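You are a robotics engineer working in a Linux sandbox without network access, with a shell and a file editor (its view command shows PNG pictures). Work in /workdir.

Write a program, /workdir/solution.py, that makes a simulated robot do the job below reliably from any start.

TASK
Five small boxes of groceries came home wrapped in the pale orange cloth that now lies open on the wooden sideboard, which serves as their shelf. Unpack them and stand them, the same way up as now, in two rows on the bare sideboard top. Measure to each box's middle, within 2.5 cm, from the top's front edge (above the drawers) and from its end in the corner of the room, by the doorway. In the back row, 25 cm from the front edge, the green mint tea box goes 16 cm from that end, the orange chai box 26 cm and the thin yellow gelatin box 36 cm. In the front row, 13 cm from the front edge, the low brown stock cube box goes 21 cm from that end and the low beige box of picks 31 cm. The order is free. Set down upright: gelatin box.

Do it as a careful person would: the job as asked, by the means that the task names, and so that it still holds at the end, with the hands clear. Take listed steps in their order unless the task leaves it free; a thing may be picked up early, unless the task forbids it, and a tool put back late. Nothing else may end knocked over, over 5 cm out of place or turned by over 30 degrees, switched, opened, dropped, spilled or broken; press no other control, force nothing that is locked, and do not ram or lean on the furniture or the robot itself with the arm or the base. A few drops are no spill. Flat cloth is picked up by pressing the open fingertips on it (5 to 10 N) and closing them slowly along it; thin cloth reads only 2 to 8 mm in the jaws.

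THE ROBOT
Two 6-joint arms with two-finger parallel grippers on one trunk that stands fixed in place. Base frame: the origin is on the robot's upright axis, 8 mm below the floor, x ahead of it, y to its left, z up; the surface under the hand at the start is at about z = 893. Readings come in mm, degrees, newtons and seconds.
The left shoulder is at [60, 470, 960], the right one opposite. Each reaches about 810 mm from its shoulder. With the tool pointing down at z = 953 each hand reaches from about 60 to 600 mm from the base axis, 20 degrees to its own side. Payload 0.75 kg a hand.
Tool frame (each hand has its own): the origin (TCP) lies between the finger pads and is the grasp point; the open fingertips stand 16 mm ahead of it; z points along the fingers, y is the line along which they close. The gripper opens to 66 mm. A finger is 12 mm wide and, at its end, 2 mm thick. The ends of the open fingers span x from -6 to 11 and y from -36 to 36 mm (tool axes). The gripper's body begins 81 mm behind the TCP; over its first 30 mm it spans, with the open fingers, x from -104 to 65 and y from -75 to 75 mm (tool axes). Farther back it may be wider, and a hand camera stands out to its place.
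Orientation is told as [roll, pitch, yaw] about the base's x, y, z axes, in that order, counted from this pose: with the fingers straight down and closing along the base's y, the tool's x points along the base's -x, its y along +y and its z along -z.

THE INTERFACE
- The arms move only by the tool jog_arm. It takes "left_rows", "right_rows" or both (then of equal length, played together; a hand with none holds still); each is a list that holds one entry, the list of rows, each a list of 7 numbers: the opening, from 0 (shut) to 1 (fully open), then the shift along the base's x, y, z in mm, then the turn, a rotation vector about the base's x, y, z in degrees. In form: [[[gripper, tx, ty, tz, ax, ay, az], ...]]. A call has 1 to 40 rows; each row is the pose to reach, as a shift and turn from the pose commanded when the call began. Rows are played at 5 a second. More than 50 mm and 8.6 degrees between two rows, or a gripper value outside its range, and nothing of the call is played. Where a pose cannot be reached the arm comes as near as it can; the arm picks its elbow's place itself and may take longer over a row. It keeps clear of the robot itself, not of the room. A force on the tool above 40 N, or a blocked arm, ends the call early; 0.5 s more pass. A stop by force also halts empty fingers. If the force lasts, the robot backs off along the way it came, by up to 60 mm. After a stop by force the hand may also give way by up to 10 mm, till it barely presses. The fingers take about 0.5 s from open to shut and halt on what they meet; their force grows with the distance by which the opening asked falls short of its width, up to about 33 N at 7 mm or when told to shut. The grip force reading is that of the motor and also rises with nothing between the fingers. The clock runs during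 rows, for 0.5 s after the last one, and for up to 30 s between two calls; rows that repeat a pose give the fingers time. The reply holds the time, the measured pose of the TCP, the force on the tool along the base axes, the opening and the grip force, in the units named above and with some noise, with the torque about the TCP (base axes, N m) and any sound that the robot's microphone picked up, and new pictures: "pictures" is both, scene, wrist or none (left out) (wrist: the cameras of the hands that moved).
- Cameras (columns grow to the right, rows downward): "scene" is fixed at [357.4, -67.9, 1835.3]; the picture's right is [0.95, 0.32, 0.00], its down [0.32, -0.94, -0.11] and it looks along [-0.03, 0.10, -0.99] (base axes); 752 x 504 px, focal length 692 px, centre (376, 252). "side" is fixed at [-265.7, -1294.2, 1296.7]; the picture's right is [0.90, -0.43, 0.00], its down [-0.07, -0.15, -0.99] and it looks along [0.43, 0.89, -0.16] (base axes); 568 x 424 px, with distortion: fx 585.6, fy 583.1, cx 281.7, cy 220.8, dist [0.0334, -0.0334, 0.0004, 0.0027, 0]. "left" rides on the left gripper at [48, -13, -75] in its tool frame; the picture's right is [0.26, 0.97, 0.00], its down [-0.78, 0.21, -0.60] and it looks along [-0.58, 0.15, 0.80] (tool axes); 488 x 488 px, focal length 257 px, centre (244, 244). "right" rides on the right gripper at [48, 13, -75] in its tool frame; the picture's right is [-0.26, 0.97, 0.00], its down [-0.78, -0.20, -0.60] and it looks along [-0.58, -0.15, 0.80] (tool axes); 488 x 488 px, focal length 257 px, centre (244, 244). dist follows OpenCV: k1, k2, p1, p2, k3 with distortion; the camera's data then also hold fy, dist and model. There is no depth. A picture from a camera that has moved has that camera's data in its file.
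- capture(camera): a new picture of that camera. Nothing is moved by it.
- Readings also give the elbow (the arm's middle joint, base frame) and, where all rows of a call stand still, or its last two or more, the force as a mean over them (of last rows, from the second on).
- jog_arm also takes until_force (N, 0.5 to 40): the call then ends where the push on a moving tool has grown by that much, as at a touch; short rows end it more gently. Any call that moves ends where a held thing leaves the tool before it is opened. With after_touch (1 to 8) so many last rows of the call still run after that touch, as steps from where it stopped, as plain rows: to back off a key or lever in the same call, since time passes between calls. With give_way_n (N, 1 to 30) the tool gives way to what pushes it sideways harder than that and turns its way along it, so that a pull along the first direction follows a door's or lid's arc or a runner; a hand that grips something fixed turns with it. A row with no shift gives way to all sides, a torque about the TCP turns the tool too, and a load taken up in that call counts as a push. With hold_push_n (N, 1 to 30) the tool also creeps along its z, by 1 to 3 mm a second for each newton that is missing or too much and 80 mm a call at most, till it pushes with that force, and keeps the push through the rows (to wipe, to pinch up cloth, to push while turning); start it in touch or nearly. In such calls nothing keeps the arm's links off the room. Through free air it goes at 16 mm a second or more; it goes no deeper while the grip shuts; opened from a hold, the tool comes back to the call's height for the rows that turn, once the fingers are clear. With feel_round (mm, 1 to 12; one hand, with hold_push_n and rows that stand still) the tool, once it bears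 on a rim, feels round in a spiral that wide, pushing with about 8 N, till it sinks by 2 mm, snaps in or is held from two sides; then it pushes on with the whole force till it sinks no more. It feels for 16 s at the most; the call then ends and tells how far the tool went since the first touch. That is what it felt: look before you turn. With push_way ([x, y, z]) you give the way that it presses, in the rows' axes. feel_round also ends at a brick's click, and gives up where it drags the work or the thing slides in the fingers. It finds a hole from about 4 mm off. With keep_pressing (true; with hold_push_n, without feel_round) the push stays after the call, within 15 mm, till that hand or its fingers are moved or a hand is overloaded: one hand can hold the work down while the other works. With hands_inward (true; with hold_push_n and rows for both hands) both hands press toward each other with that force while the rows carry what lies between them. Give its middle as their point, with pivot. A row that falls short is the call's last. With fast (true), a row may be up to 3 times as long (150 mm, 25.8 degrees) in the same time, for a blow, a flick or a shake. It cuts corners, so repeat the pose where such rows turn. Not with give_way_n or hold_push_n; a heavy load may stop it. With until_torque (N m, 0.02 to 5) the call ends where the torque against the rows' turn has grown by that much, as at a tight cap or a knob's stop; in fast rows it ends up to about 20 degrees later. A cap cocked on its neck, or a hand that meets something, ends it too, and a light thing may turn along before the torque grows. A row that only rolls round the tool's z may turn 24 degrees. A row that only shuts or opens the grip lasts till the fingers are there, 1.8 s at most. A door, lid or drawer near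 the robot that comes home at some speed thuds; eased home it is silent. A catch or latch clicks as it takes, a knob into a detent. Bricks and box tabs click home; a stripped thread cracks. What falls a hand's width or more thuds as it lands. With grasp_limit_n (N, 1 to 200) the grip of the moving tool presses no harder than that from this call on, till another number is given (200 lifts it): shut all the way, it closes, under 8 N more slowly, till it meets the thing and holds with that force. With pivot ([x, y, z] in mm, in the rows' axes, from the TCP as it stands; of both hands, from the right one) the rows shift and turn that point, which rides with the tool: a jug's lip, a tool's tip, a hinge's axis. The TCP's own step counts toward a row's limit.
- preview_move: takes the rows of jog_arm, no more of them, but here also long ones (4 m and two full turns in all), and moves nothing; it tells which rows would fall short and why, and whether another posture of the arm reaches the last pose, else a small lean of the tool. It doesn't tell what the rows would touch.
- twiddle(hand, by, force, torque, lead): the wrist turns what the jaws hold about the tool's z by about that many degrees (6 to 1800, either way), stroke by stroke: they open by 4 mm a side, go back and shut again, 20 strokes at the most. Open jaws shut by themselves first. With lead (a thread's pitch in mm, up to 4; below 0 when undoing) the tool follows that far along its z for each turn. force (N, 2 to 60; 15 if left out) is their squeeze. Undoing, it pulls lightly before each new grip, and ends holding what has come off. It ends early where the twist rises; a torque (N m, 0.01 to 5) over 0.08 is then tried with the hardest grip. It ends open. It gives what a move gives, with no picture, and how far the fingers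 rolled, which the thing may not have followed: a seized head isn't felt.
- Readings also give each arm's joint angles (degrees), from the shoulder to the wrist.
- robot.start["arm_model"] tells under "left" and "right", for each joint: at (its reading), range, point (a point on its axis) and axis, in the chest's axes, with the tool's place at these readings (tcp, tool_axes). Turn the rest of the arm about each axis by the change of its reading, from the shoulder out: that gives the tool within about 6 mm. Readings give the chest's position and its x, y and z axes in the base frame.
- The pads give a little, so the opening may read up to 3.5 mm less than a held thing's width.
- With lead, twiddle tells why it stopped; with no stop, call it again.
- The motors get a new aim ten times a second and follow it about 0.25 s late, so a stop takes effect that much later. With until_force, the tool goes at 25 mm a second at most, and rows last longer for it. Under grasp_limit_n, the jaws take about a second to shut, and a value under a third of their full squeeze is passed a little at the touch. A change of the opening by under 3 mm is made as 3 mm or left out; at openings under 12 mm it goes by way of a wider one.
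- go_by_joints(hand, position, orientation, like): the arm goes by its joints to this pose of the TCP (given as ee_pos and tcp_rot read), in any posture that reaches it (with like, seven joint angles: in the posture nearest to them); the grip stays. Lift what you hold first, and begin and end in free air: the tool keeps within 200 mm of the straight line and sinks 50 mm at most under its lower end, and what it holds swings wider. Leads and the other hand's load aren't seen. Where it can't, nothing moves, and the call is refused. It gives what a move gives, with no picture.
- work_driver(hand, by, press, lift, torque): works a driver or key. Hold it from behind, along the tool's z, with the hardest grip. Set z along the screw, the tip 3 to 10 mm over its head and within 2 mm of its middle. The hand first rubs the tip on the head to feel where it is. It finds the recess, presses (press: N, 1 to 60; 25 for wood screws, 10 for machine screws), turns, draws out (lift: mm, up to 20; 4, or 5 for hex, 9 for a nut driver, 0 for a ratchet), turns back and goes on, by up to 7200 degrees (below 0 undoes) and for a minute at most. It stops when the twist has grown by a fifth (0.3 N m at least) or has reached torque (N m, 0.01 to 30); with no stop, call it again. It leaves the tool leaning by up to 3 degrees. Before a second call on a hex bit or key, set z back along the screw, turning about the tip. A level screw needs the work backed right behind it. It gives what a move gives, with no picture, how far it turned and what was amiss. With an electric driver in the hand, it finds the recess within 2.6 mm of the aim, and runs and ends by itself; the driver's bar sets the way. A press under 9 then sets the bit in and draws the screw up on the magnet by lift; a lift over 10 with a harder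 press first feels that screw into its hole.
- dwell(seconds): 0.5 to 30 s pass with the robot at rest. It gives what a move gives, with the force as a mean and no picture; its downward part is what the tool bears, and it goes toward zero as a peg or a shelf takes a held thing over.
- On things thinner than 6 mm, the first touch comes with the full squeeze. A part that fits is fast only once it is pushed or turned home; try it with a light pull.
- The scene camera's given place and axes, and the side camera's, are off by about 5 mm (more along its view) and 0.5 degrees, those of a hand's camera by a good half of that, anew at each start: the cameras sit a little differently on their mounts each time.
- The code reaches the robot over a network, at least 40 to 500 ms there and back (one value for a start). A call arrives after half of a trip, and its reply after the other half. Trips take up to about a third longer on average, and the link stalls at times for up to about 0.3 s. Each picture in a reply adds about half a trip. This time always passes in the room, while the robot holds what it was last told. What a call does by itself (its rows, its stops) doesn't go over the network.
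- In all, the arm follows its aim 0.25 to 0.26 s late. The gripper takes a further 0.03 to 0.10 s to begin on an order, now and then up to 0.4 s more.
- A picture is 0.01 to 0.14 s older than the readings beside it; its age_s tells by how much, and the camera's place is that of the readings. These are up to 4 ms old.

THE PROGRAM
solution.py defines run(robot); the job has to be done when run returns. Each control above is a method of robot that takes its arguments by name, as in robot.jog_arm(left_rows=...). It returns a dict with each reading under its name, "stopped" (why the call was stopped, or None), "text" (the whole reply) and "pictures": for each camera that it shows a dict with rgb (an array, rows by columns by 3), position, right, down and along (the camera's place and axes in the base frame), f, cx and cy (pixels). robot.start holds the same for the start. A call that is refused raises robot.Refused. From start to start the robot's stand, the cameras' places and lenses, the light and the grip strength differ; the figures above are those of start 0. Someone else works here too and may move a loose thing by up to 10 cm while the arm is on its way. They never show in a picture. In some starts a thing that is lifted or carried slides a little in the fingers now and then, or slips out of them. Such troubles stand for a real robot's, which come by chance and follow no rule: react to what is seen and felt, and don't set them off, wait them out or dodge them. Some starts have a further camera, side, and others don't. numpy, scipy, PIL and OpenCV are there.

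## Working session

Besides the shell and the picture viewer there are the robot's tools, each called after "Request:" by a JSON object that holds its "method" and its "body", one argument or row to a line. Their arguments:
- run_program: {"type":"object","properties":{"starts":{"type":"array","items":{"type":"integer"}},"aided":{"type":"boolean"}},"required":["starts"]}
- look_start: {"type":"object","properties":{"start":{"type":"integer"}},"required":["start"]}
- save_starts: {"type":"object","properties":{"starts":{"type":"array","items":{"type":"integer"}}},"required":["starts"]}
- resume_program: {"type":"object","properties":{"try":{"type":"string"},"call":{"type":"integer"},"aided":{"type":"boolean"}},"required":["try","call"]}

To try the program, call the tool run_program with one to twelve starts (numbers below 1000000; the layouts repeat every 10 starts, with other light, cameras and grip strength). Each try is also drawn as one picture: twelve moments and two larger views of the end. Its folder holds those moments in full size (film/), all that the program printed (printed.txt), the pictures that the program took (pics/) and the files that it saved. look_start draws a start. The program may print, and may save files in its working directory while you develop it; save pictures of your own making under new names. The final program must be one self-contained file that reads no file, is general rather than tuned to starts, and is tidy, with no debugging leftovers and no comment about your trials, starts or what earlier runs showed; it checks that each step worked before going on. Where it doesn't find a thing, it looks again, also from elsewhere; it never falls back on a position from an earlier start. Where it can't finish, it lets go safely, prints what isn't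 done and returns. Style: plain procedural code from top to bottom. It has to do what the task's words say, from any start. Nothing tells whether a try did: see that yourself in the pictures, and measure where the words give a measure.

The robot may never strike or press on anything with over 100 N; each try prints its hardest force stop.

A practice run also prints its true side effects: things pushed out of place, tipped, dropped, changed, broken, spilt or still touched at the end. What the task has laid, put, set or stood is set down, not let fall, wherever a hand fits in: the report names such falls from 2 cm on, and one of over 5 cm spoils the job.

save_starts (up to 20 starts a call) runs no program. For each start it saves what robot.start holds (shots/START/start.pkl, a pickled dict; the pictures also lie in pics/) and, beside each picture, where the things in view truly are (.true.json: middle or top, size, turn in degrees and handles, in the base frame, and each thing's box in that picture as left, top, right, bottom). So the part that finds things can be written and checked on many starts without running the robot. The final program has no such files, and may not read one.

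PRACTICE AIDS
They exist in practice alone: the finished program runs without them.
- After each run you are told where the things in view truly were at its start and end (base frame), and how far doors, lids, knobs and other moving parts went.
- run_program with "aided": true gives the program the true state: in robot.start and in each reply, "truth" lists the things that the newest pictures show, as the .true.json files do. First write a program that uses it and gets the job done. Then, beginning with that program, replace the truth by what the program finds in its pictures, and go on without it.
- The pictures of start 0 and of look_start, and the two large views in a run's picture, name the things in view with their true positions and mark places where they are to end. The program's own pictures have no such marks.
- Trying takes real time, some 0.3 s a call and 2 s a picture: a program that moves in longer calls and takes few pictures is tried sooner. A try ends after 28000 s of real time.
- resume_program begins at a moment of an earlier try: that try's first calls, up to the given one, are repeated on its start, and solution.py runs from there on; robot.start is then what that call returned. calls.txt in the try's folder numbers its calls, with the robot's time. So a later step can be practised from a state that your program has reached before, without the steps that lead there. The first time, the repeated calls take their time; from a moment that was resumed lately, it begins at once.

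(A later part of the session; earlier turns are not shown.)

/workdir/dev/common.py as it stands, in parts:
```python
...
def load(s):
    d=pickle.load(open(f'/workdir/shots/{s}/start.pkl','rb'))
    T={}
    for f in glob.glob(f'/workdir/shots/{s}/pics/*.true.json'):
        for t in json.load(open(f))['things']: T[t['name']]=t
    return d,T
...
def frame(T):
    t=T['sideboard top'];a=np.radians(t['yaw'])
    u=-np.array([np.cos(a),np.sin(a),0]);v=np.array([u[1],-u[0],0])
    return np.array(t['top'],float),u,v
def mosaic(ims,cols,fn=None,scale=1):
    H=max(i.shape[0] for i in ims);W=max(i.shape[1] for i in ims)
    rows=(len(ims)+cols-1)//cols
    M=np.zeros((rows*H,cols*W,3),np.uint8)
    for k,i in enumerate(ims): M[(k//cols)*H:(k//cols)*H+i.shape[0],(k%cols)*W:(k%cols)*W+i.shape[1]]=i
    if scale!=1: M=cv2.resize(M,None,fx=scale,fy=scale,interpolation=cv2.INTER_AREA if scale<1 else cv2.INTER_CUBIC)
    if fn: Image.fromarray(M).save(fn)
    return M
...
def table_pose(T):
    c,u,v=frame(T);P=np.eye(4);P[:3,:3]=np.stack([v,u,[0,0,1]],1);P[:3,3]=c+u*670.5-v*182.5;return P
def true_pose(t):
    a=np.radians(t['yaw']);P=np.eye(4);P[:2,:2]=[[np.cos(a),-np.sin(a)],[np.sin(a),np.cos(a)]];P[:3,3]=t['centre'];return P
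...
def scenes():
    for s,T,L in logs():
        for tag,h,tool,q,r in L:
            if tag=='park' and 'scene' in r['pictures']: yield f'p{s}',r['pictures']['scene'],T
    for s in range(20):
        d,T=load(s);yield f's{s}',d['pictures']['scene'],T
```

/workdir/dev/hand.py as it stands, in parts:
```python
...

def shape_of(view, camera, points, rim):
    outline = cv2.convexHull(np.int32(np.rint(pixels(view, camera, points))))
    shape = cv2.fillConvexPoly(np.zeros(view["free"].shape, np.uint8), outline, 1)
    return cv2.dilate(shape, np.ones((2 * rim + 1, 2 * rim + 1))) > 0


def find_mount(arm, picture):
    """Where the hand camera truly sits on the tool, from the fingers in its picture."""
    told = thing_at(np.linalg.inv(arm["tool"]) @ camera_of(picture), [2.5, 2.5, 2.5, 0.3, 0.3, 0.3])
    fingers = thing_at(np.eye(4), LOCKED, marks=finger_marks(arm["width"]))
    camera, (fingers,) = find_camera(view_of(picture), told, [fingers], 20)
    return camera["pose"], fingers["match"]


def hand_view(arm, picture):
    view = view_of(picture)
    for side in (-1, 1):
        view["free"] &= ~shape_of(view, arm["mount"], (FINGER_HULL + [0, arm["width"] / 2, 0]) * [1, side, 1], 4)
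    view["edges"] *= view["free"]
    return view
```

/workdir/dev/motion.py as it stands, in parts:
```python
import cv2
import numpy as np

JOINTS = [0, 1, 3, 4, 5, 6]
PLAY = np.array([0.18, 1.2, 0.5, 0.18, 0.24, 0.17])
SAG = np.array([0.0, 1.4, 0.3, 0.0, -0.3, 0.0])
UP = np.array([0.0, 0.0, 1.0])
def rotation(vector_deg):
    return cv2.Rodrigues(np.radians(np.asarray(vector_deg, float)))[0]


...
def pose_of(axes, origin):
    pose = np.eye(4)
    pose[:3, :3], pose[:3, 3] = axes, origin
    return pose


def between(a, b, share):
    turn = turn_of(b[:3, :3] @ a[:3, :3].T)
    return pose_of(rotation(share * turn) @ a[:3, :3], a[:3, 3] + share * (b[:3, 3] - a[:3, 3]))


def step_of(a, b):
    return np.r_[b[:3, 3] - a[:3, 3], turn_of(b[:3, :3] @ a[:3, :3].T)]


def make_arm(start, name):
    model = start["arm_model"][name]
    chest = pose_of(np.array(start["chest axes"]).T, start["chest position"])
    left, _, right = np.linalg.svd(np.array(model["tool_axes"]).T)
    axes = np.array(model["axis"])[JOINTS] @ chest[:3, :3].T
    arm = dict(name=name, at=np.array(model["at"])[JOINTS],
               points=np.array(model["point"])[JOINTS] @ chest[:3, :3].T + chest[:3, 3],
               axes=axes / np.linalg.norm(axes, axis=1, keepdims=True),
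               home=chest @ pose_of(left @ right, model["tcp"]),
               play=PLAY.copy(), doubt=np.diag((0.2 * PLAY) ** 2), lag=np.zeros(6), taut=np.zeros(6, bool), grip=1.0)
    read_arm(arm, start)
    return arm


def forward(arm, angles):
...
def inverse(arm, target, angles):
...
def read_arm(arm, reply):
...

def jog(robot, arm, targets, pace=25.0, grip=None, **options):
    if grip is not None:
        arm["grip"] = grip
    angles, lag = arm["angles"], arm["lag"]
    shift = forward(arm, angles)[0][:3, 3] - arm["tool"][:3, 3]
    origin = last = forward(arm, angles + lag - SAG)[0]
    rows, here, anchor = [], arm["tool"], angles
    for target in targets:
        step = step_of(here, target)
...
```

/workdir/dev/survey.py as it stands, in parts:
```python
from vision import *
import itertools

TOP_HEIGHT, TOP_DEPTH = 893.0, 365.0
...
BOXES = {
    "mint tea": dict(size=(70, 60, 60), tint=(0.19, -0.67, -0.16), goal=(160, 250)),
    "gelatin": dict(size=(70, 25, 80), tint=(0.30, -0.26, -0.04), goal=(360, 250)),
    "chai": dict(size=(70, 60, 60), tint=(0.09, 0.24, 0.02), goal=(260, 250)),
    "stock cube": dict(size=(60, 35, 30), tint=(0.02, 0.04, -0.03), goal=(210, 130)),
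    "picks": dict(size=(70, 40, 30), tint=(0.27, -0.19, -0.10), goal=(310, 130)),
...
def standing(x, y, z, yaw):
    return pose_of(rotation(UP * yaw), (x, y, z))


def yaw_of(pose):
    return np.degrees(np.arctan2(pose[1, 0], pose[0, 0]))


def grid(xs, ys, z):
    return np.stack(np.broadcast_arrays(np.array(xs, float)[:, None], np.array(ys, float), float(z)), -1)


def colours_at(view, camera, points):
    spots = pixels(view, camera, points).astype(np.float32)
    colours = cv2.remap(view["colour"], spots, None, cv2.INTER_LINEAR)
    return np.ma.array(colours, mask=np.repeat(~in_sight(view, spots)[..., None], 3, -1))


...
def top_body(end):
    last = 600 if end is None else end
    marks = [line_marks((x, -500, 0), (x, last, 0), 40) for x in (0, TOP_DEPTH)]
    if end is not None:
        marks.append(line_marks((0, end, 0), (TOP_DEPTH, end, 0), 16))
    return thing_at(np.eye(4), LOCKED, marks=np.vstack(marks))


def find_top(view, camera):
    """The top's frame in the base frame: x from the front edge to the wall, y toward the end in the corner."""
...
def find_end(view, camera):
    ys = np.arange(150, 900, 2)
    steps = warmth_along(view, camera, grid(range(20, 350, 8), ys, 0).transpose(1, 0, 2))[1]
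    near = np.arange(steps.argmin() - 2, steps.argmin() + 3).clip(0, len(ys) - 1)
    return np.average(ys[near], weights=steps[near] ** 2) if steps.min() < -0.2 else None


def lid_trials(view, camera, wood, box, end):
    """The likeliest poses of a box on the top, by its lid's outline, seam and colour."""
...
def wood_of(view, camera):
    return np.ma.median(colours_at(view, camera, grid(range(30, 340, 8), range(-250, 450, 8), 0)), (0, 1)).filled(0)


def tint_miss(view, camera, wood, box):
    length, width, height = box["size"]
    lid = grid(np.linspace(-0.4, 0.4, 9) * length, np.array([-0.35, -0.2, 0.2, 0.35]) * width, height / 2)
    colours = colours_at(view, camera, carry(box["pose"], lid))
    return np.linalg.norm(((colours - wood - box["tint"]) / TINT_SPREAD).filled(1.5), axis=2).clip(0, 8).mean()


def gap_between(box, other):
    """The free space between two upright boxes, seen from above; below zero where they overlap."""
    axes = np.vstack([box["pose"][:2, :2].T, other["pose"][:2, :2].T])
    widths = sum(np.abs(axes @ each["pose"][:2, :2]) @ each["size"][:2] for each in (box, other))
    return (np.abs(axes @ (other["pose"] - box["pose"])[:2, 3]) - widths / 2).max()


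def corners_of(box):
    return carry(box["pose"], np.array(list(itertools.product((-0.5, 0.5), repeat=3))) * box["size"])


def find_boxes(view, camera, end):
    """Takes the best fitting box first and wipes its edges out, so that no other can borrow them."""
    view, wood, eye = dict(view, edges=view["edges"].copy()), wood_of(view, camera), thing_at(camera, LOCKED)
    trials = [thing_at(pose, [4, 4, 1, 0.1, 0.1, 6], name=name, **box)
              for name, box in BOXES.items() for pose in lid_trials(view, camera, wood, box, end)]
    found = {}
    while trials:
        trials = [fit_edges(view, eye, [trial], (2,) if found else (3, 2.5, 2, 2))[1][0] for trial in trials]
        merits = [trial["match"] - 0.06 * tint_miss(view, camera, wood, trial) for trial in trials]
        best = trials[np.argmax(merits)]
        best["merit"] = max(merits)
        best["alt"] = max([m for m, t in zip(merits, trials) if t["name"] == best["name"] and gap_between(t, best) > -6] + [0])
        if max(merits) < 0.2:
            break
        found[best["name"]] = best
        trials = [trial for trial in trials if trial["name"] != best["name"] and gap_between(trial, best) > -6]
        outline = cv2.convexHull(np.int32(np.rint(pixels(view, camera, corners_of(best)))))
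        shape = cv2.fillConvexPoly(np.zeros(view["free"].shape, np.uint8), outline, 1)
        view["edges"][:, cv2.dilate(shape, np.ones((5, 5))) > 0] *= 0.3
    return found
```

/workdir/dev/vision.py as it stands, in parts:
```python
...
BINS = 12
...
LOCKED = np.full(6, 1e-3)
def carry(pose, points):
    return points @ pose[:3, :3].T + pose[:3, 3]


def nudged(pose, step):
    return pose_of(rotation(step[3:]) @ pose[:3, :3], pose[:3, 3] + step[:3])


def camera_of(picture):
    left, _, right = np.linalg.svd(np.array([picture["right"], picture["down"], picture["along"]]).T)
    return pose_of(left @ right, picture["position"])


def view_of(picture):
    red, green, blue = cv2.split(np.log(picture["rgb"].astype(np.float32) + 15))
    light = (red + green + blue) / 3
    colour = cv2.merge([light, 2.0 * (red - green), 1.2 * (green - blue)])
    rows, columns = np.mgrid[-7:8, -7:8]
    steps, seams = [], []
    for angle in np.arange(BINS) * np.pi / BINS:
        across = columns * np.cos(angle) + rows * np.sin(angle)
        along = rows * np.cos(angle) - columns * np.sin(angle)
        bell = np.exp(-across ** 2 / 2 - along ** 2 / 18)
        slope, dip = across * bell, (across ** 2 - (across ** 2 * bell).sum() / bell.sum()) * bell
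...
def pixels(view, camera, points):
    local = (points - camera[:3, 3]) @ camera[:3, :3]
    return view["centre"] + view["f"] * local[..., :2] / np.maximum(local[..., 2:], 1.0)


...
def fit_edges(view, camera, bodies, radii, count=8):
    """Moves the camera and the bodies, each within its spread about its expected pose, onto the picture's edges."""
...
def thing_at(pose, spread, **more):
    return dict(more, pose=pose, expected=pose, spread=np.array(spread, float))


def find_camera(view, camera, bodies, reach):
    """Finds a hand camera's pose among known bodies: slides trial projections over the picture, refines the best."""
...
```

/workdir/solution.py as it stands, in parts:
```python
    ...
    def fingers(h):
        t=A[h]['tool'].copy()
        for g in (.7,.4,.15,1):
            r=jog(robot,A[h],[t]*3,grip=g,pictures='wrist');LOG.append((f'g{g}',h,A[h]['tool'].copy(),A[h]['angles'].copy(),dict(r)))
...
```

View /workdir/v/a.png

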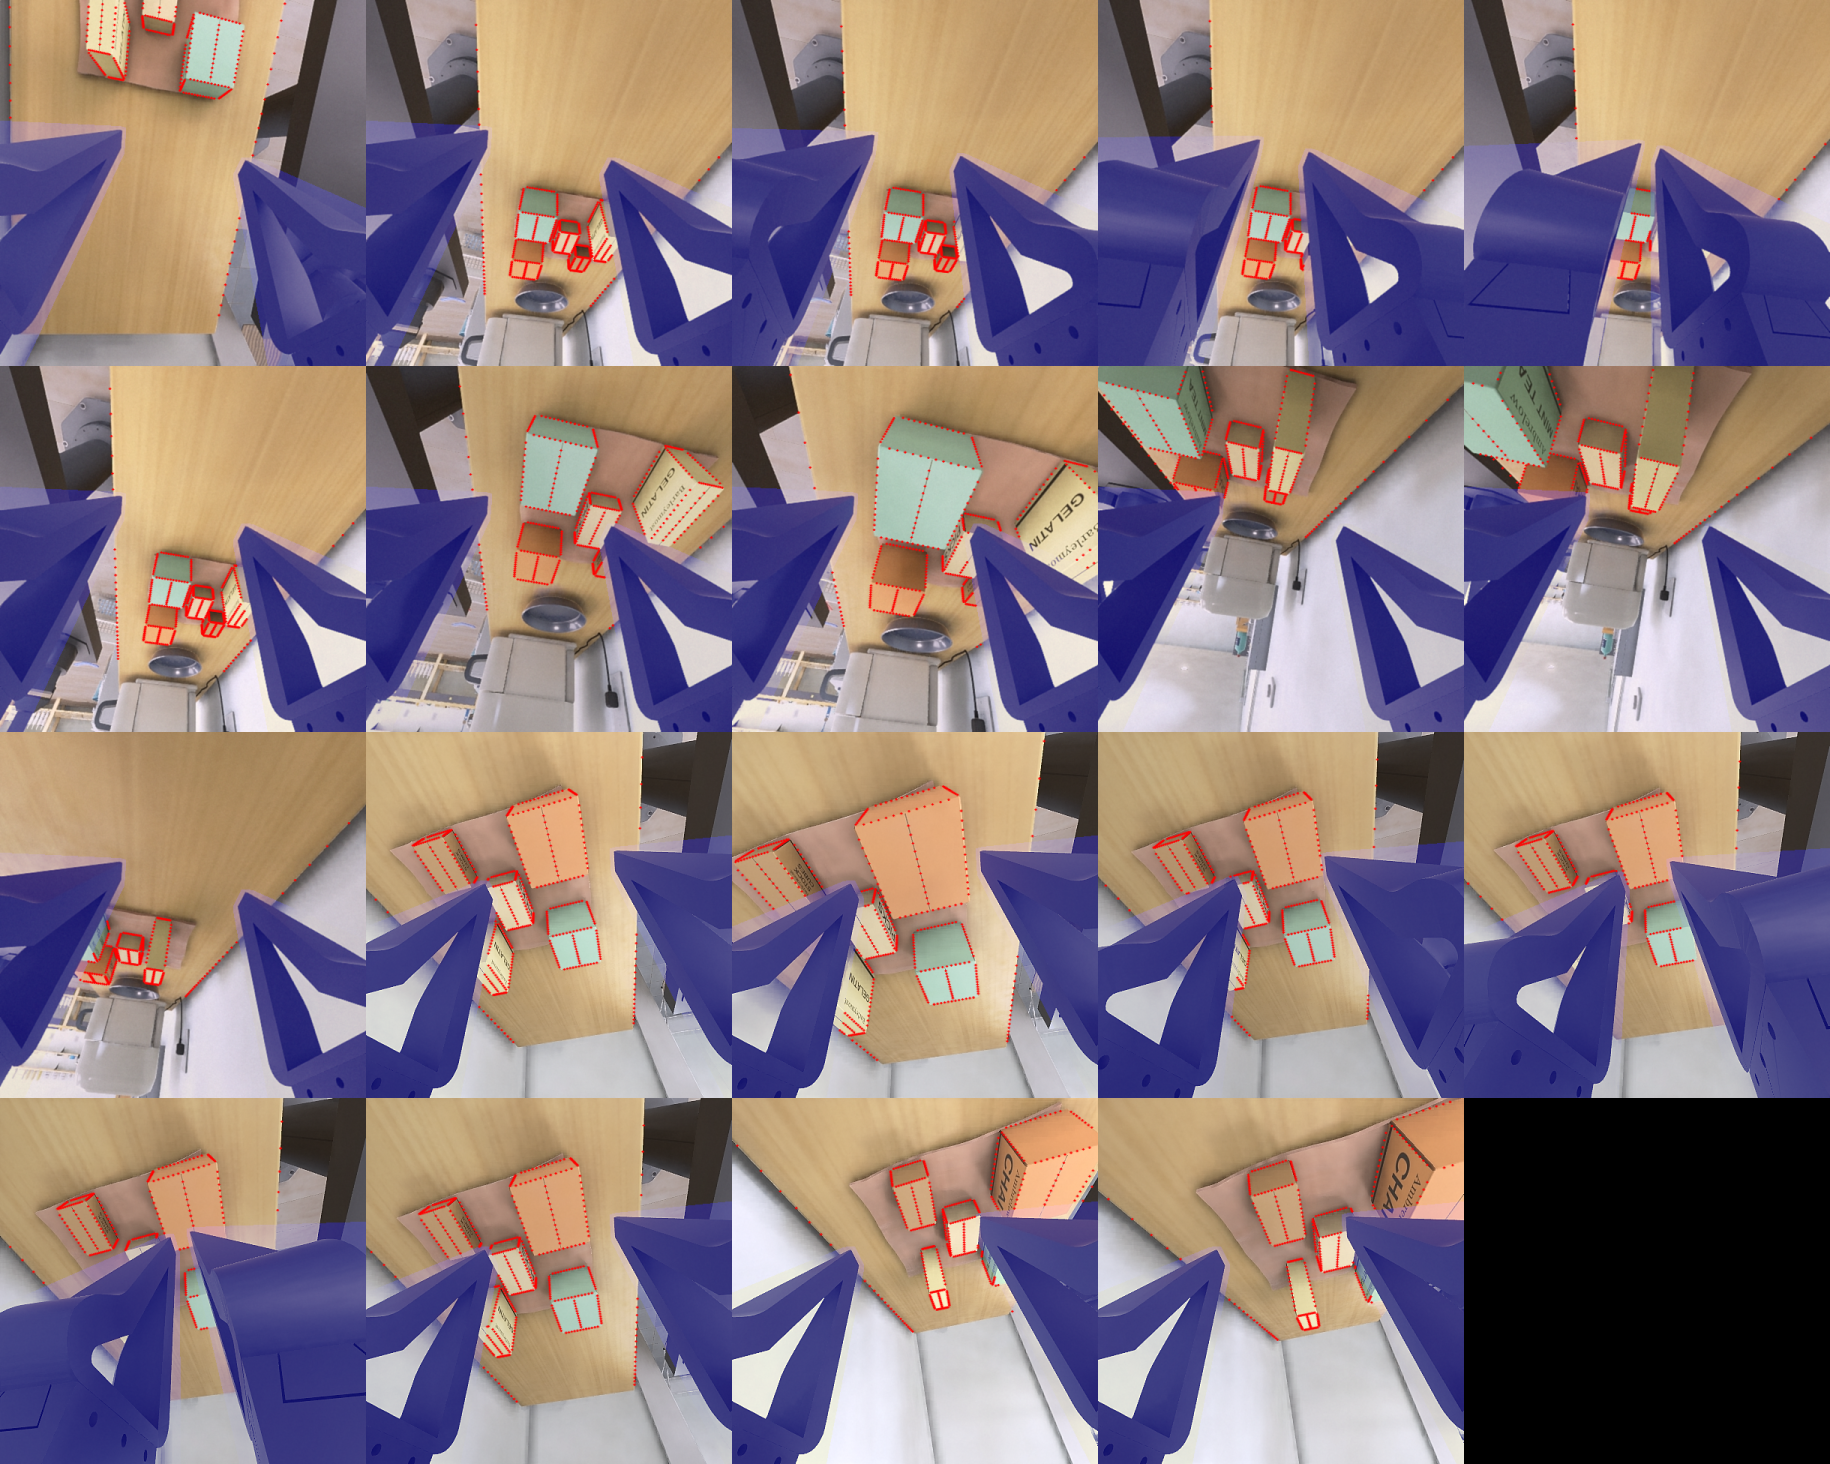

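```bash
cd /workdir/dev
python - <<'E'
from common import *
from hand import *
ims=[]
for n,p,T in scenes():
    if n not in('p12','p13','p17'): continue
    v=view_of(p);C=camera_of(p);top=find_top(v,C);cam=np.linalg.inv(top)@C;end=find_end(v,cam)
    im=cv2.resize(p['rgb'],None,fx=2,fy=2,interpolation=cv2.INTER_CUBIC)
    for g,col in((0,(255,0,0)),(50,(0,160,0)),(100,(0,0,255))):
        for P in (np.linspace([-300,end+g,-880],[400,end+g,-880],36),np.linspace([365+g,end+g,-400],[365+g,end+g,500],36),np.linspace([0,end+g,-880],[0,end+g,500],36)):
            for q in pixels(v,cam,P): cv2.circle(im,tuple((q*2).astype(int)),2,col,-1)
    c=(pixels(v,cam,np.array([100,end,0]))*2).astype(int)
    im=np.pad(im,((350,350),(350,350),(0,0)));ims.append(im[c[1]:c[1]+700,c[0]:c[0]+700])
mosaic(ims,3,'../v/a.png',.85)
for s in range(10):
    d,T=load(s);print(s,(np.linalg.inv(table_pose(T))@[60,470,960,1]).round(),(np.linalg.inv(table_pose(T))@[60,-470,960,1]).round())
E
```

```text
0 [-270.  -60.   67.    1.] [-171. -995.   67.    1.]
1 [-257.  -65.   74.    1.] [-2.240e+02 -1.005e+03  7.400e+01  1.000e+00]
2 [-193.  -73.   72.    1.] [-2.260e+02 -1.012e+03  7.200e+01  1.000e+00]
3 [-225.  -43.   72.    1.] [-274. -982.   72.    1.]
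4 [-208.  -51.   67.    1.] [-257. -990.   67.    1.]
5 [-181.  -62.   78.    1.] [-279. -997.   78.    1.]
6 [-218.  -93.   82.    1.] [-2.670e+02 -1.031e+03  8.200e+01  1.000e+00]
7 [-173.  -78.   79.    1.] [-2.710e+02 -1.013e+03  7.900e+01  1.000e+00]
8 [-183.  -76.   73.    1.] [-2.320e+02 -1.014e+03  7.300e+01  1.000e+00]
9 [-172.  -53.   71.    1.] [-238. -991.   71.    1.]
```

View /workdir/v/a.png

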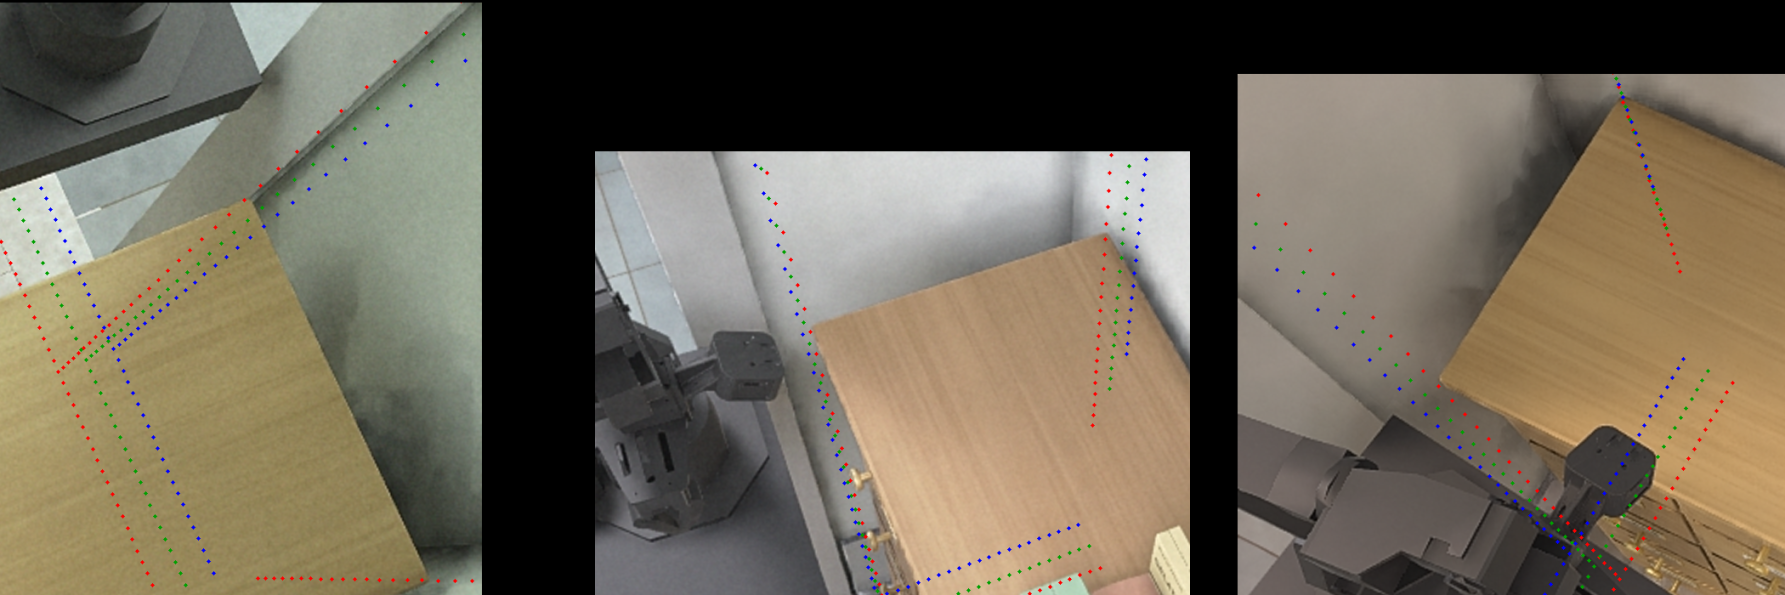

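```bash
cd /workdir/dev; python - <<'E'
s=open('motion.py').read()
a=s.index('def jog(')
s=s[:a]+'''def aims_for(arm, targets, pace):
    """Poses to command so that the tool itself passes through the targets: each joint is led by its play."""
    angles = anchor = arm["angles"]
    lag, here = arm["lag"], arm["tool"]
    shift = np.r_[forward(arm, angles)[0][:3, 3] - here[:3, 3], 0, 0, 0]
    aims = [forward(arm, angles + lag - SAG)[0]]
    for target in targets:
        count = parts_of(here, target, pace, 0.2 * pace) + 1
        for share in np.cumsum(np.r_[0.5, np.ones(count - 2), 0.5]) / (count - 1):
            angles = inverse(arm, nudged(between(here, target, share), shift), angles)
            moves = np.abs(angles - anchor) > 0.06
            lag = np.where(moves, np.sign(angles - anchor) * arm["play"], lag)
            anchor = np.where(moves, angles, anchor)
            aims += poses_between(aims[-1], forward(arm, angles + lag - SAG)[0], 48, 8)
        here = target
    return aims + aims[-1:], angles, lag


def learn_play(arm, short, way):
    """Corrects the joints' play by how far they have stopped short of their aims."""
    jacobian = forward(arm, arm["angles"])[1]
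    effect = jacobian * np.where(arm["taut"], way - np.sign(arm["lag"]), 0)
    unsure = np.where(arm["taut"], 0.03, arm["play"]) ** 2
    noise = np.diag(np.array([1.0, 1.0, 1.5, 0.3, 0.3, 0.3]) ** 2) + jacobian * unsure @ jacobian.T
    doubt = arm["doubt"] + np.diag((0.02 * PLAY) ** 2)
    gain = doubt @ effect.T @ np.linalg.inv(effect @ doubt @ effect.T + noise)
    arm["play"] = np.clip(arm["play"] + gain @ jacobian @ short, 0.4 * PLAY, 2 * PLAY)
    arm["doubt"] = doubt - gain @ effect @ doubt


def jog(robot, arm, targets, pace=30.0, learn=False, pictures="none", **options):
    """Moves the tool in straight lines through poses given as the robot reads them."""
    aims, angles, lag = aims_for(arm, targets, pace)
    before, way = arm["angles"], np.sign(lag)
    for first in range(0, len(aims) - 1, 40):
        rows = [[arm["grip"], *step_of(aims[first], aim).tolist()] for aim in aims[first + 1:first + 41]]
        reply = robot.jog_arm(**{arm["name"] + "_rows": [rows]}, pictures=pictures, **options)
        if reply["stopped"]:
            break
    read_arm(arm, reply)
    short = angles - arm["angles"]
    log('   jog', arm["name"], len(aims) - 1, 'miss', step_of(targets[-1], arm["tool"]) if targets else '', 'w', arm["width"], 'F', np.array(reply[arm["name"] + "_force"]), 'q4 %.0f' % arm["angles"][2], reply["stopped"] or '')  #dev
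    if learn and not reply["stopped"]:
        learn_play(arm, short, way)
    arm["taut"] = ((arm["angles"] - before) * way > 0.12) | (arm["taut"] & (lag == arm["lag"]))
    arm["lag"] = np.where(arm["taut"], way * arm["play"], np.clip(lag + short, -arm["play"], arm["play"]))
    return reply
'''
s=s.replace('''def make_arm''','''def nudged(pose, step):
    return pose_of(rotation(step[3:]) @ pose[:3, :3], pose[:3, 3] + step[:3])


def raised(pose, height):
    return pose_of(pose[:3, :3], pose[:3, 3] + height * UP)


def parts_of(a, b, shift, turn):
    step = step_of(a, b)
    return int(max(np.linalg.norm(step[:3]) / shift, np.linalg.norm(step[3:]) / turn)) + 1


def poses_between(a, b, shift, turn):
    count = parts_of(a, b, shift, turn)
    return [between(a, b, (part + 1) / count) for part in range(count)]


def make_arm''')
s=s.replace('taut=np.zeros(6, bool), grip=1.0)','taut=np.zeros(6, bool),\n               error=np.zeros(6), grip=1.0, side=1 if name == "left" else -1)')
s=s.replace('import numpy as np\n','import numpy as np\nfrom devlog import *  #dev\n',1)
open('motion.py','w').write(s)
s=open('vision.py').read()
a=s.index('def nudged');b=s.index('def camera_of');s=s[:a]+s[b:]
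open('vision.py','w').write(s)

s=open('survey.py').read()
a=s.index('def find_boxes')
s=s[:a]+'''def shape_of(view, camera, points, rim):
    outline = cv2.convexHull(np.int32(np.rint(pixels(view, camera, points))))
    shape = cv2.fillConvexPoly(np.zeros(view["free"].shape, np.uint8), outline, 1)
    return cv2.dilate(shape, np.ones((2 * rim + 1, 2 * rim + 1))) > 0


def find_boxes(view, camera, end, known):
    """Takes the best fitting box first and wipes its edges out, so that no other can borrow them."""
    view, wood, eye = dict(view, edges=view["edges"].copy()), wood_of(view, camera), thing_at(camera, LOCKED)
    spread = [4, 4, 1, 0.1, 0.1, 6]
    trials = [thing_at(pose, spread, name=name, favour=0.0, **box)
              for name, box in BOXES.items() for pose in lid_trials(view, camera, wood, box, end)]
    trials += [thing_at(standing(*box["pose"][:2, 3], box["size"][2] / 2 + 3, yaw_of(box["pose"])), spread,
                        name=name, favour=0.05, **BOXES[name]) for name, box in known.items()]
    found = {}
    while trials:
        trials = [fit_edges(view, eye, [trial], (2,) if found else (3, 2.5, 2, 2))[1][0] for trial in trials]
        for trial in trials:
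            trial["merit"] = trial["match"] + trial["favour"] - 0.06 * tint_miss(view, camera, wood, trial)
        best = max(trials, key=lambda trial: trial["merit"])
        best["alt"] = max([t["merit"] for t in trials if t["name"] == best["name"] and gap_between(t, best) > -6] + [0])  #dev
        if best["merit"] < 0.22:
            break
        found[best["name"]] = best
        trials = [trial for trial in trials if trial["name"] != best["name"] and gap_between(trial, best) > -6]
        view["edges"][:, shape_of(view, camera, corners_of(best), 2)] *= 0.3
    return found
'''
open('survey.py','w').write(s)
s=open('hand.py').read()
a=s.index('def shape_of');b=s.index('def find_mount');s=s[:a]+s[b:]
s=s.replace('''    return camera["pose"], fingers["match"]''','''    return camera["pose"] if fingers["match"] > 0.5 else None''')
open('hand.py','w').write(s)
E
cat > devlog.py <<'E'
import numpy as np, pickle, os, cv2
np.set_printoptions(precision=1,suppress=True,linewidth=220)
_S={'n':0}
def log(*a):
    if 'f' not in _S: _S['f']=open('out.txt','w',buffering=1)
    print(*a,file=_S['f'])
def keep(tag,**data):
    _S['n']+=1;os.makedirs('keep',exist_ok=True)
    pickle.dump(data,open('keep/%03d_%s.pkl'%(_S['n'],tag),'wb'));return _S['n']
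def truth_of(reply):
    t=reply.get('truth')
    if not t: return {}
    return {x['name']:x for x in (t['things'] if isinstance(t,dict) else t)}
def true_box(reply,name):
    for k,t in truth_of(reply).items():
        if k[:4]==name[:4]: return 'TRUE %s yaw %s tilt %s'%(t['centre'],t['yaw'],t['tilt'])
    return ''
E
cat > plan.py <<'E'
from hand import *

JAW, WRIST = 66.0, 200.0
TRAVEL_HEIGHT = 140.0
# clearance kept, stretch allowed from shoulder to wrist and heights to carry at: roomy first, tight last
LEEWAYS = [dict(margin=11, reach=575, lifts=(25, 52)), dict(margin=6, reach=590, lifts=(25, 52, 80, 105)),
           dict(margin=1, reach=600, lifts=(25, 52, 80, 105))]


def block(xs, ys, zs):
    spans = [np.linspace(low, high, int((high - low) / 13) + 2) for low, high in (xs, ys, zs)]
    return np.array(list(itertools.product(*spans)))


@functools.lru_cache
def hand_cloud(width):
    """Points that fill the fingers, their rail, the cameras and the wrist, in the tool frame."""
    finger = np.vstack([block((-back, front), (width / 2, width / 2 + thick), (z - 4, z)) for z, back, front, thick in
                        ((16, 3, 10, 3), (3, 6, 12, 7), (-10, 10, 15, 12), (-23, 14, 18, 20), (-36, 18, 21, 30),
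                         (-49, 25, 25, 42), (-65, 25, 25, 42))])
    return np.vstack([finger, finger * [1, -1, 1], block((-32, 32), (-75, 75), (-90, -81)),
                      block((-104, -50), (-22, 22), (-100, -81)), block((36, 65), (-30, 30), (-95, -62)),
                      block((20, 45), (-40, 40), (-220, -100))])


def clearance(room, name, points):
    """How near the points come to the walls, the top, foreign things on it and the boxes other than the named one."""
    gaps = [TOP_DEPTH + 10 - points[:, 0].max(), room["end"] + 10 - points[:, 1].max(), 3 * points[:, 2].min()]
    low = points[points[:, 2] < 45]
    if len(low):
        gaps.append(room["clutter"].query(low[:, :2])[0].min() - 5)
    for other, box in room["boxes"].items():
        if other != name:
            outside = np.abs((points - box["pose"][:3, 3]) @ box["pose"][:3, :3]) - np.array(box["size"]) / 2
            gaps.append(np.linalg.norm(outside.clip(0), axis=1).min())
    return min(gaps)


def wrist_offset(room, arm, pose):
    return pose[:3, 3] - WRIST * pose[:3, 2] - carry(np.linalg.inv(room["top"]), arm["points"][1])


def in_reach(room, arm, pose, reach):
    """Whether the arm gets there without stretching out or twisting the hand's camera away from the shoulder."""
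    offset = wrist_offset(room, arm, pose)
    facing = -offset[:2] @ pose[:2, 0] / np.linalg.norm(offset[:2]) / np.linalg.norm(pose[:2, 0])
    return np.linalg.norm(offset) < reach and facing > -0.4


def backed(pose, height):
    """The tool drawn back along its fingers till it is so much higher."""
    return pose_of(pose[:3, :3], pose[:3, 3] + pose[:3, 2] * height / pose[2, 2])


def aloft(room, arm, pose):
    """The pose above all boxes from which the hand comes down to this one."""
    pose = backed(pose, max(TRAVEL_HEIGHT - pose[2, 3], 0))
    offset = wrist_offset(room, arm, pose)
    pose[:2, 3] -= offset[:2] * max(1 - np.sqrt(588 ** 2 - offset[2] ** 2) / np.linalg.norm(offset[:2]), 0)
    return pose


def opening_for(box):
    return min(JAW, box["size"][1] + 26)


def holds_on(room, arms, box, leeway):
    """Ways to take a box by its broad faces, upright hands first: (arm, lean, tool pose in the box's frame)."""
    height = box["size"][2]
    for slide, lean, arm, side in itertools.product((0, 16, -16), range(0, 46, 5), arms, (0, 180)):
        axes = rotation(UP * side) @ rotation([0, lean, 0]) @ np.diag([1, -1, -1])
        hold = pose_of(axes, (slide, 0, max(height - 15, 25) - height / 2))
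        if (slide == 0 or leeway is not LEEWAYS[0]) and hand_fits(room, arm, box, box["pose"] @ hold, leeway):
            yield arm, lean, hold


def hand_fits(room, arm, box, pose, leeway):
    return in_reach(room, arm, pose, leeway["reach"]) and all(
        clearance(room, box["name"], carry(backed(pose, height), hand_cloud(opening_for(box)))) > leeway["margin"]
        for height in (0, 20, 45, 70))


def plan_carry(room, arm, box, hold, target, leeway):
    """The lowest free way to carry a box to the target, as the box's poses; None if there is none."""
    if not hand_fits(room, arm, box, target @ hold, leeway) or any(
            gap_between(dict(box, pose=target), other) < leeway["margin"]
            for name, other in room["boxes"].items() if name != box["name"]):
        return None
    cloud = np.vstack([carry(hold, hand_cloud(box["size"][1])), block(*np.outer(box["size"], (-0.5, 0.5)))])
    (x0, y0), (x1, y1) = box["pose"][:2, 3], target[:2, 3]
    for lift, bends in itertools.product(leeway["lifts"], ([], [(x0, y1)], [(x1, y0)])):
        first, last = raised(box["pose"], lift), raised(target, lift)
        path = [first] + [pose_of(last[:3, :3], (x, y, first[2, 3])) for x, y in bends] + [last]
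        poses = (pose for a, b in zip(path, path[1:]) for pose in poses_between(a, b, 15, 10))
        if all(in_reach(room, arm, pose @ hold, leeway["reach"] + 8) for pose in path) and all(
                clearance(room, box["name"], carry(pose, cloud)) > leeway["margin"] for pose in poses):
            return dict(arm=arm, name=box["name"], hold=hold, path=path, target=target)
    return None


def goal_of(room, name, yaw=90):
    from_end, from_front = BOXES[name]["goal"]
    return standing(from_front, room["end"] - from_end, BOXES[name]["size"][2] / 2, yaw)


def plan_direct(room, arms, box, leeway):
    goal = goal_of(room, box["name"], 90 if yaw_of(box["pose"]) > 0 else -90)
    plans = (plan_carry(room, arm, box, hold, goal, leeway) for arm, _, hold in holds_on(room, arms, box, leeway))
    return next(filter(None, plans), None)


def plan_relay(room, arms, box, leeway):
    """A move to an even spot from which the box can then be taken to its goal."""
    onward, spots = dict(leeway, reach=leeway["reach"] - 12, margin=leeway["margin"] + 3), []
    for x, y in itertools.product(range(70, 260, 30), range(-120, 300, 30)):
        spot = dict(box, pose=standing(x, y, box["size"][2] / 2 + 4, 90 if yaw_of(box["pose"]) > 0 else -90))
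        ground = carry(spot["pose"], block(*np.outer(box["size"], (-0.7, 0.7)))) * [1, 1, 0]
        rough = ndimage.map_coordinates(room["rough"], pixels(room["view"], room["scene"], ground).T[::-1], order=1)
        stretch = max(np.linalg.norm(wrist_offset(room, arm, spot["pose"])[:2]) for arm in arms)
        spots.append((1000 * rough.mean() + stretch, spot))
    holds = list(holds_on(room, arms, box, leeway))
    for _, spot in sorted(spots, key=lambda entry: entry[0]):
        plan = next(filter(None, (plan_carry(room, arm, box, hold, spot["pose"], leeway) for arm, _, hold in holds)), None)
        if plan and plan_direct(room, arms, spot, onward):
            return plan
    return None


def plan_next(room, arms, names):
    for leeway, name in itertools.product(LEEWAYS, names):
        plan = plan_direct(room, arms, room["boxes"][name], leeway) or plan_relay(room, arms, room["boxes"][name], leeway)
        if plan:
            return plan
    return None
E
cat > job.py <<'E'
from plan import *

SQUEEZE = 8.0


def hand_pose(room, arm):
    return nudged(np.linalg.inv(room["top"]) @ arm["tool"], arm["error"])


def move(robot, room, arm, poses, pace=30.0, **options):
    """Moves the hand through true poses in the top's frame."""
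    return jog(robot, arm, [room["top"] @ nudged(pose, -arm["error"]) for pose in poses], pace, **options)


def set_jaw(robot, arm, width, **options):
    arm["grip"] = width / JAW
    return jog(robot, arm, [], grasp_limit_n=SQUEEZE, **options)


def park(robot, arm, **options):
    """Takes the hand off the sideboard and out of the scene camera's way."""
    rest = pose_of(rotation(UP * 90 * arm["side"]) @ np.diag([1, -1, -1]), (130, 230 * arm["side"], 1110))
    for _ in range(3):
        reply = jog(robot, arm, [rest], 35, **options)
        if not reply["stopped"]:
            break
    return reply


def survey(room, picture):
    """Finds the boxes, and whatever else is on the top, in a scene picture."""
    view, camera = view_of(picture), room["scene"]
    room["boxes"] = find_boxes(view, camera, room["end"] or 600, room["boxes"])
    room["rough"] = cv2.blur(view["edges"][:BINS].max(0), (7, 7))
    for box in room["boxes"].values():
        view["free"] &= ~shape_of(view, camera, corners_of(box), 5)
    points = grid(range(25, 340, 8), range(-600, int(room["end"] or 400) - 20, 8), 0)
    warmth = colours_at(view, camera, points)[..., 1:].sum(2).filled(9)
    foreign = ndimage.binary_opening(warmth < 0.2 * wood_of(view, camera)[1:].sum())
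    room["clutter"], room["view"] = spatial.cKDTree(points[foreign][:, :2]), view
    log('SURVEY', keep('scene', picture=picture, scene=camera, end=room["end"], boxes=room["boxes"], top=room["top"]), 'end', room["end"], 'clutter', foreign.sum(), *['\n      %s %s %.0f m%.2f/%.2f' % (k, b["pose"][:2, 3] - [0, room["end"] or 0], yaw_of(b["pose"]), b["merit"], b["alt"]) for k, b in room["boxes"].items()])  #dev


def locate(room, arm, picture, name=None, close=False):
    """Finds from its picture where the hand truly is. False if the boxes don't stand where they were seen before."""
    view = hand_view(arm, picture)
    bodies = [thing_at(box["pose"], [2.5, 2.5, 2.5, 2, 2, 2.5] if other == name else [1.5, 1.5, 2, 0.7, 0.7, 1.5],
                       name=other, **BOXES[other]) for other, box in room["boxes"].items()]
    bodies.append(dict(top_body(room["end"]), spread=np.array([3, 3, 1, 0.1, 0.1, 0.3])))
    guess = hand_pose(room, arm) @ arm["mount"]
    if close:
        camera, bodies = fit_edges(view, thing_at(guess, [3, 3, 3, 1, 1, 1]), bodies, (12, 9, 6, 4, 3, 2.5, 2), 12)
    else:
        camera, bodies = find_camera(view, thing_at(guess, [10, 10, 10, 3, 3, 3]), bodies, 50)
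    error = step_of(np.linalg.inv(room["top"]) @ arm["tool"], camera["pose"] @ np.linalg.inv(arm["mount"]))
    log('  LOOK', keep('look', picture=picture, camera=camera["pose"], guess=guess, bodies=bodies, before=room["boxes"], mount=arm["mount"], width=arm["width"]), 'err', error, ' '.join('%s %.2f/%.0f' % (b.get("name", "top")[:3], b["match"], b["shown"]) for b in bodies))  #dev
    boxes = {box["name"]: box for box in bodies[:-1]}
    if camera["score"] < 2 or any(box["match"] < 0.2 and box["shown"] > 6 for box in boxes.values()):
        return False
    if name and (boxes[name]["match"] < 0.35 or boxes[name]["shown"] < 2.5):
        return False
    arm["error"], room["boxes"] = error, boxes
    return True


def look_for_end(robot, room, arm):
    """Looks along the top with a hand camera, so that the nearest boxes and the top's end are in one picture."""
    nearest = max(box["pose"][1, 3] for box in room["boxes"].values())
    forward_axes = np.diag([-1.0, 1.0, -1.0])
    halfway = pose_of(forward_axes, (20, 220, 220))
    for distance, lean in ((130, 25), (160, 32), (100, 20)):
        pose = pose_of(rotation([lean, 0, 0]) @ rotation(UP * 90) @ forward_axes, (150, min(nearest + distance, 240), 220))
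        picture = move(robot, room, arm, [halfway, pose], 35, pictures="wrist")["pictures"][arm["name"]]
        if locate(room, arm, picture):
            room["end"] = find_end(hand_view(arm, picture), hand_pose(room, arm) @ arm["mount"])
        if room["end"]:
            break
    move(robot, room, arm, [halfway], 35)


def seen_in_hand(arm, picture, box, hold):
    """The tool's pose in the frame of the box that it holds, as the hand camera shows it; None if it doesn't."""
    view, eye, fits = hand_view(arm, picture), thing_at(arm["mount"], LOCKED), []
    body = thing_at(np.linalg.inv(hold), [6, 1, 8, 1.5, 8, 1.5], size=box["size"])
    for sunk, swung in itertools.product((0, 7, 14), (0, -10, 10)):
        pose = np.linalg.inv(nudged(hold, np.array([0, 0, sunk, 0, swung, 0.0])))
        fit, = fit_edges(view, eye, [dict(body, pose=pose)], (14, 10, 6, 4, 3, 2), 12)[1]
        fits.append((fit["match"] - 0.003 * (sunk + abs(swung)), np.linalg.inv(fit["pose"])))
    match, seen = max(fits, key=lambda fit: fit[0])
    log('  HELD', keep('held', picture=picture, camera=arm["mount"], bodies=[dict(body, pose=np.linalg.inv(seen))], mount=arm["mount"], width=arm["width"]), '%.2f' % match, 'slid', step_of(hold, seen))  #dev
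    return seen if match > 0.3 else None


def holding(arm, box):
    return -7 < arm["width"] - box["size"][1] < 3.5


def reach_round(robot, room, arm, name, hold):
    """Brings the open fingers down on both sides of a box, correcting by the hand camera. True once they are there."""
    size = room["boxes"][name]["size"]
    slack = (opening_for(room["boxes"][name]) - size[1]) / 2
    above = size[2] / 2 - hold[2, 3] + 25
    arm["grip"] = opening_for(room["boxes"][name]) / JAW
    reply = move(robot, room, arm, [aloft(room, arm, room["boxes"][name]["pose"] @ hold)], pictures="wrist")
    log('  ', true_box(reply, name))  #dev
    if reply["stopped"] or not locate(room, arm, reply["pictures"][arm["name"]], name):
        return False
    for _ in range(5):
        near = backed(room["boxes"][name]["pose"] @ hold, above)
        reply = move(robot, room, arm, [near], 14, learn=True, pictures="wrist")
        if reply["stopped"] or not locate(room, arm, reply["pictures"][arm["name"]], name, close=True):
            return False
        miss = step_of(backed(hold, above), np.linalg.inv(room["boxes"][name]["pose"]) @ hand_pose(room, arm))
        log('  near miss', miss, true_box(reply, name))  #dev
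        if abs(miss[1]) < 0.4 * slack:
            break
    reply = move(robot, room, arm, [room["boxes"][name]["pose"] @ hold], 8, pictures="wrist")
    if reply["stopped"] or not locate(room, arm, reply["pictures"][arm["name"]], name, close=True):
        return False
    miss = step_of(hold, np.linalg.inv(room["boxes"][name]["pose"]) @ hand_pose(room, arm))
    log('  grasp miss', miss, true_box(reply, name))  #dev
    return (np.abs(miss) < [10, slack + 1, 7, 8, 10, 10]).all()


def set_down(robot, room, arm, pose):
    """Lowers the hand to this pose and on, till the top holds it back; then eases the push off again."""
    for depth in range(5, 40, 6):
        aim = raised(pose, -depth)
        reply = move(robot, room, arm, [aim], 6)
        held_back = hand_pose(room, arm)[2, 3] - aim[2, 3]
        if held_back > 3.5 or reply["stopped"]:
            break
    if not reply["stopped"]:
        rows = [[arm["grip"], 0, 0, float(np.clip(held_back - 1, 0, 40)), 0, 0, 0]]
        read_arm(arm, robot.jog_arm(**{arm["name"] + "_rows": [rows]}, pictures="none"))
    log('  down', depth, 'rest', step_of(pose, hand_pose(room, arm)))  #dev


def transfer(robot, room, arm, name, hold, path, target):
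    """Takes a box and sets it down at the target. Returns what went wrong, if anything did."""
    if not reach_round(robot, room, arm, name, hold):
        return "the fingers did not get round it"
    box = room["boxes"][name]
    hold = np.linalg.inv(box["pose"]) @ hand_pose(room, arm)
    set_jaw(robot, arm, 0)
    if not holding(arm, box):
        return "the jaws did not close on it"
    for leg in (path[:1], path[1:]):
        reply = move(robot, room, arm, [pose @ hold for pose in leg], 14, pictures="wrist")
        log('  ', true_box(reply, name))  #dev
        if not holding(arm, box):
            return "it slipped out of the fingers"
        seen = seen_in_hand(arm, reply["pictures"][arm["name"]], box, hold)
        hold = hold if seen is None else seen
    set_down(robot, room, arm, target @ hold)
    box["pose"] = hand_pose(room, arm) @ np.linalg.inv(hold)
    return None


def let_go(robot, room, arm, box):
    set_jaw(robot, arm, opening_for(box))
    here = hand_pose(room, arm)
    if here[2, 3] < TRAVEL_HEIGHT - 40:
        move(robot, room, arm, [backed(here, 40)], 10)
    move(robot, room, arm, [aloft(room, arm, here)])


def off_goal(room, name):
    return np.linalg.norm((room["boxes"][name]["pose"] - goal_of(room, name))[:2, 3])


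def run(robot):
    arms = [make_arm(robot.start, name) for name in ("left", "right")]
    for arm in arms:
        arm["mount"] = find_mount(arm, robot.start["pictures"][arm["name"]])
        reply = park(robot, arm, pictures="scene" if arm is arms[1] else "none")
    picture = reply["pictures"]["scene"]
    room = dict(top=find_top(view_of(picture), camera_of(picture)), boxes={})
    room["scene"] = np.linalg.inv(room["top"]) @ camera_of(picture)
    room["end"] = find_end(view_of(picture), room["scene"])
    survey(room, picture)
    if not room["end"]:
        look_for_end(robot, room, arms[0])
        survey(room, park(robot, arms[0], pictures="scene")["pictures"]["scene"])
    for _ in range(14):
        plan = plan_next(room, arms, [name for name in BOXES if name in room["boxes"] and off_goal(room, name) > 14])
        if not plan:
            break
        log('PLAN', plan["name"], plan["arm"]["name"], 'lean %.0f' % np.degrees(np.arccos(-plan["hold"][2, 2])), *[p[:3, 3] - [0, room["end"], 0] for p in plan["path"]])  #dev
        trouble = transfer(robot, room, **plan)
        if trouble:
            print(f"{plan['name']} box: {trouble}; looking again")
            log('TROUBLE', trouble)  #dev
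        let_go(robot, room, plan["arm"], BOXES[plan["name"]])
        survey(room, park(robot, plan["arm"], pictures="scene")["pictures"]["scene"])
    for name in BOXES:
        if name not in room["boxes"] or off_goal(room, name) > 22:
            print(f"not done: the {name} box does not stand in its place")
E
sed -i 's/^import itertools/import itertools, functools\nfrom scipy import spatial/' survey.py
cat > t_plan.py <<'E'
from common import *
from job import *
import time
FULL={'mint tea':'mint tea box','chai':'chai box','gelatin':'gelatin box','stock cube':'stock cubes box','picks':'picks box'}
for s in range(10):
    d,T=load(s);p=d['pictures']['scene'];arms=[make_arm(d,h) for h in('left','right')]
    if s==0: print(arms[0]['points'][:2])
    room=dict(top=find_top(view_of(p),camera_of(p)),boxes={});room['scene']=np.linalg.inv(room['top'])@camera_of(p)
    room['end']=None;survey(room,p)
    TP=table_pose(T);room['end']=room['boxes']['gelatin']['pose'][1,3]+468
    for k in BOXES:
        P=np.linalg.inv(TP)@true_pose(T[FULL[k]]);P[1,3]+=room['end'];room['boxes'][k]=thing_at(P,LOCKED,name=k,**BOXES[k])
    out=[];t0=time.time()
    for i in range(12):
        pl=plan_next(room,arms,[n for n in BOXES if off_goal(room,n)>14])
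        if not pl: break
        room['boxes'][pl['name']]['pose']=pl['target']
        out.append('%s %s%.0f^%.0f%s%s'%(pl['name'][:3],pl['arm']['name'][0].upper(),np.degrees(np.arccos(-pl['hold'][2,2])),pl['path'][-1][2,3]-pl['target'][2,3],'s' if pl['hold'][0,3] else '','' if off_goal(room,pl['name'])<1 else '(%d,%d)'%(room['end']-pl['target'][1,3],pl['target'][0,3])))
    print(s,' | '.join(out),'%.1fs'%(time.time()-t0))
E
mkdir -p /tmp/w; python t_plan.py; rm -rf keep out.txt
```

```text
[[ 60.1 469.9 912.1]
 [ 60.1 469.9 960.1]]
0 min L5^25 | sto R30^52(410,70) | sto L0^25 | gel L40^25 | cha R5^52(500,70) | cha L15^52 | pic L30^25s 2.0s
1 min L5^25 | cha R5^25(526,70) | cha L10^25 | sto R30^52(496,100) | sto L10^25 | pic R25^25(526,70) | pic L10^25 | gel L40^25 0.3s
2 min L0^25 | gel L15^25 | cha L25^52 | sto R25^52(594,70) | sto L15^52 | pic R15^25s(624,70) | pic L20^52 0.2s
3 min L0^25 | gel L35^25 | cha R25^52(495,70) | cha L0^25 | sto R45^52(405,70) | sto L0^25 | pic L35^52(495,70) | pic L0^25 0.2s
4 min L0^25 | gel L25^25 | cha R0^25(556,70) | cha L10^25 | sto R35^52(556,100) | sto L10^25 | pic L25^25 0.1s
5 min L0^25 | gel L20^25 | cha R10^25(548,70) | cha L10^52 | pic L20^25 4.9s
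6 min L0^25 | gel L25^25 | cha R5^25(578,70) | cha L15^52 | pic L20^25 4.7s
7 min L0^25 | gel L5^25 | cha L15^25 | pic L10^25 6.2s
8 min L0^52 | gel L15^25 11.7s
9 min L0^52 | gel L20^25 10.5s
```

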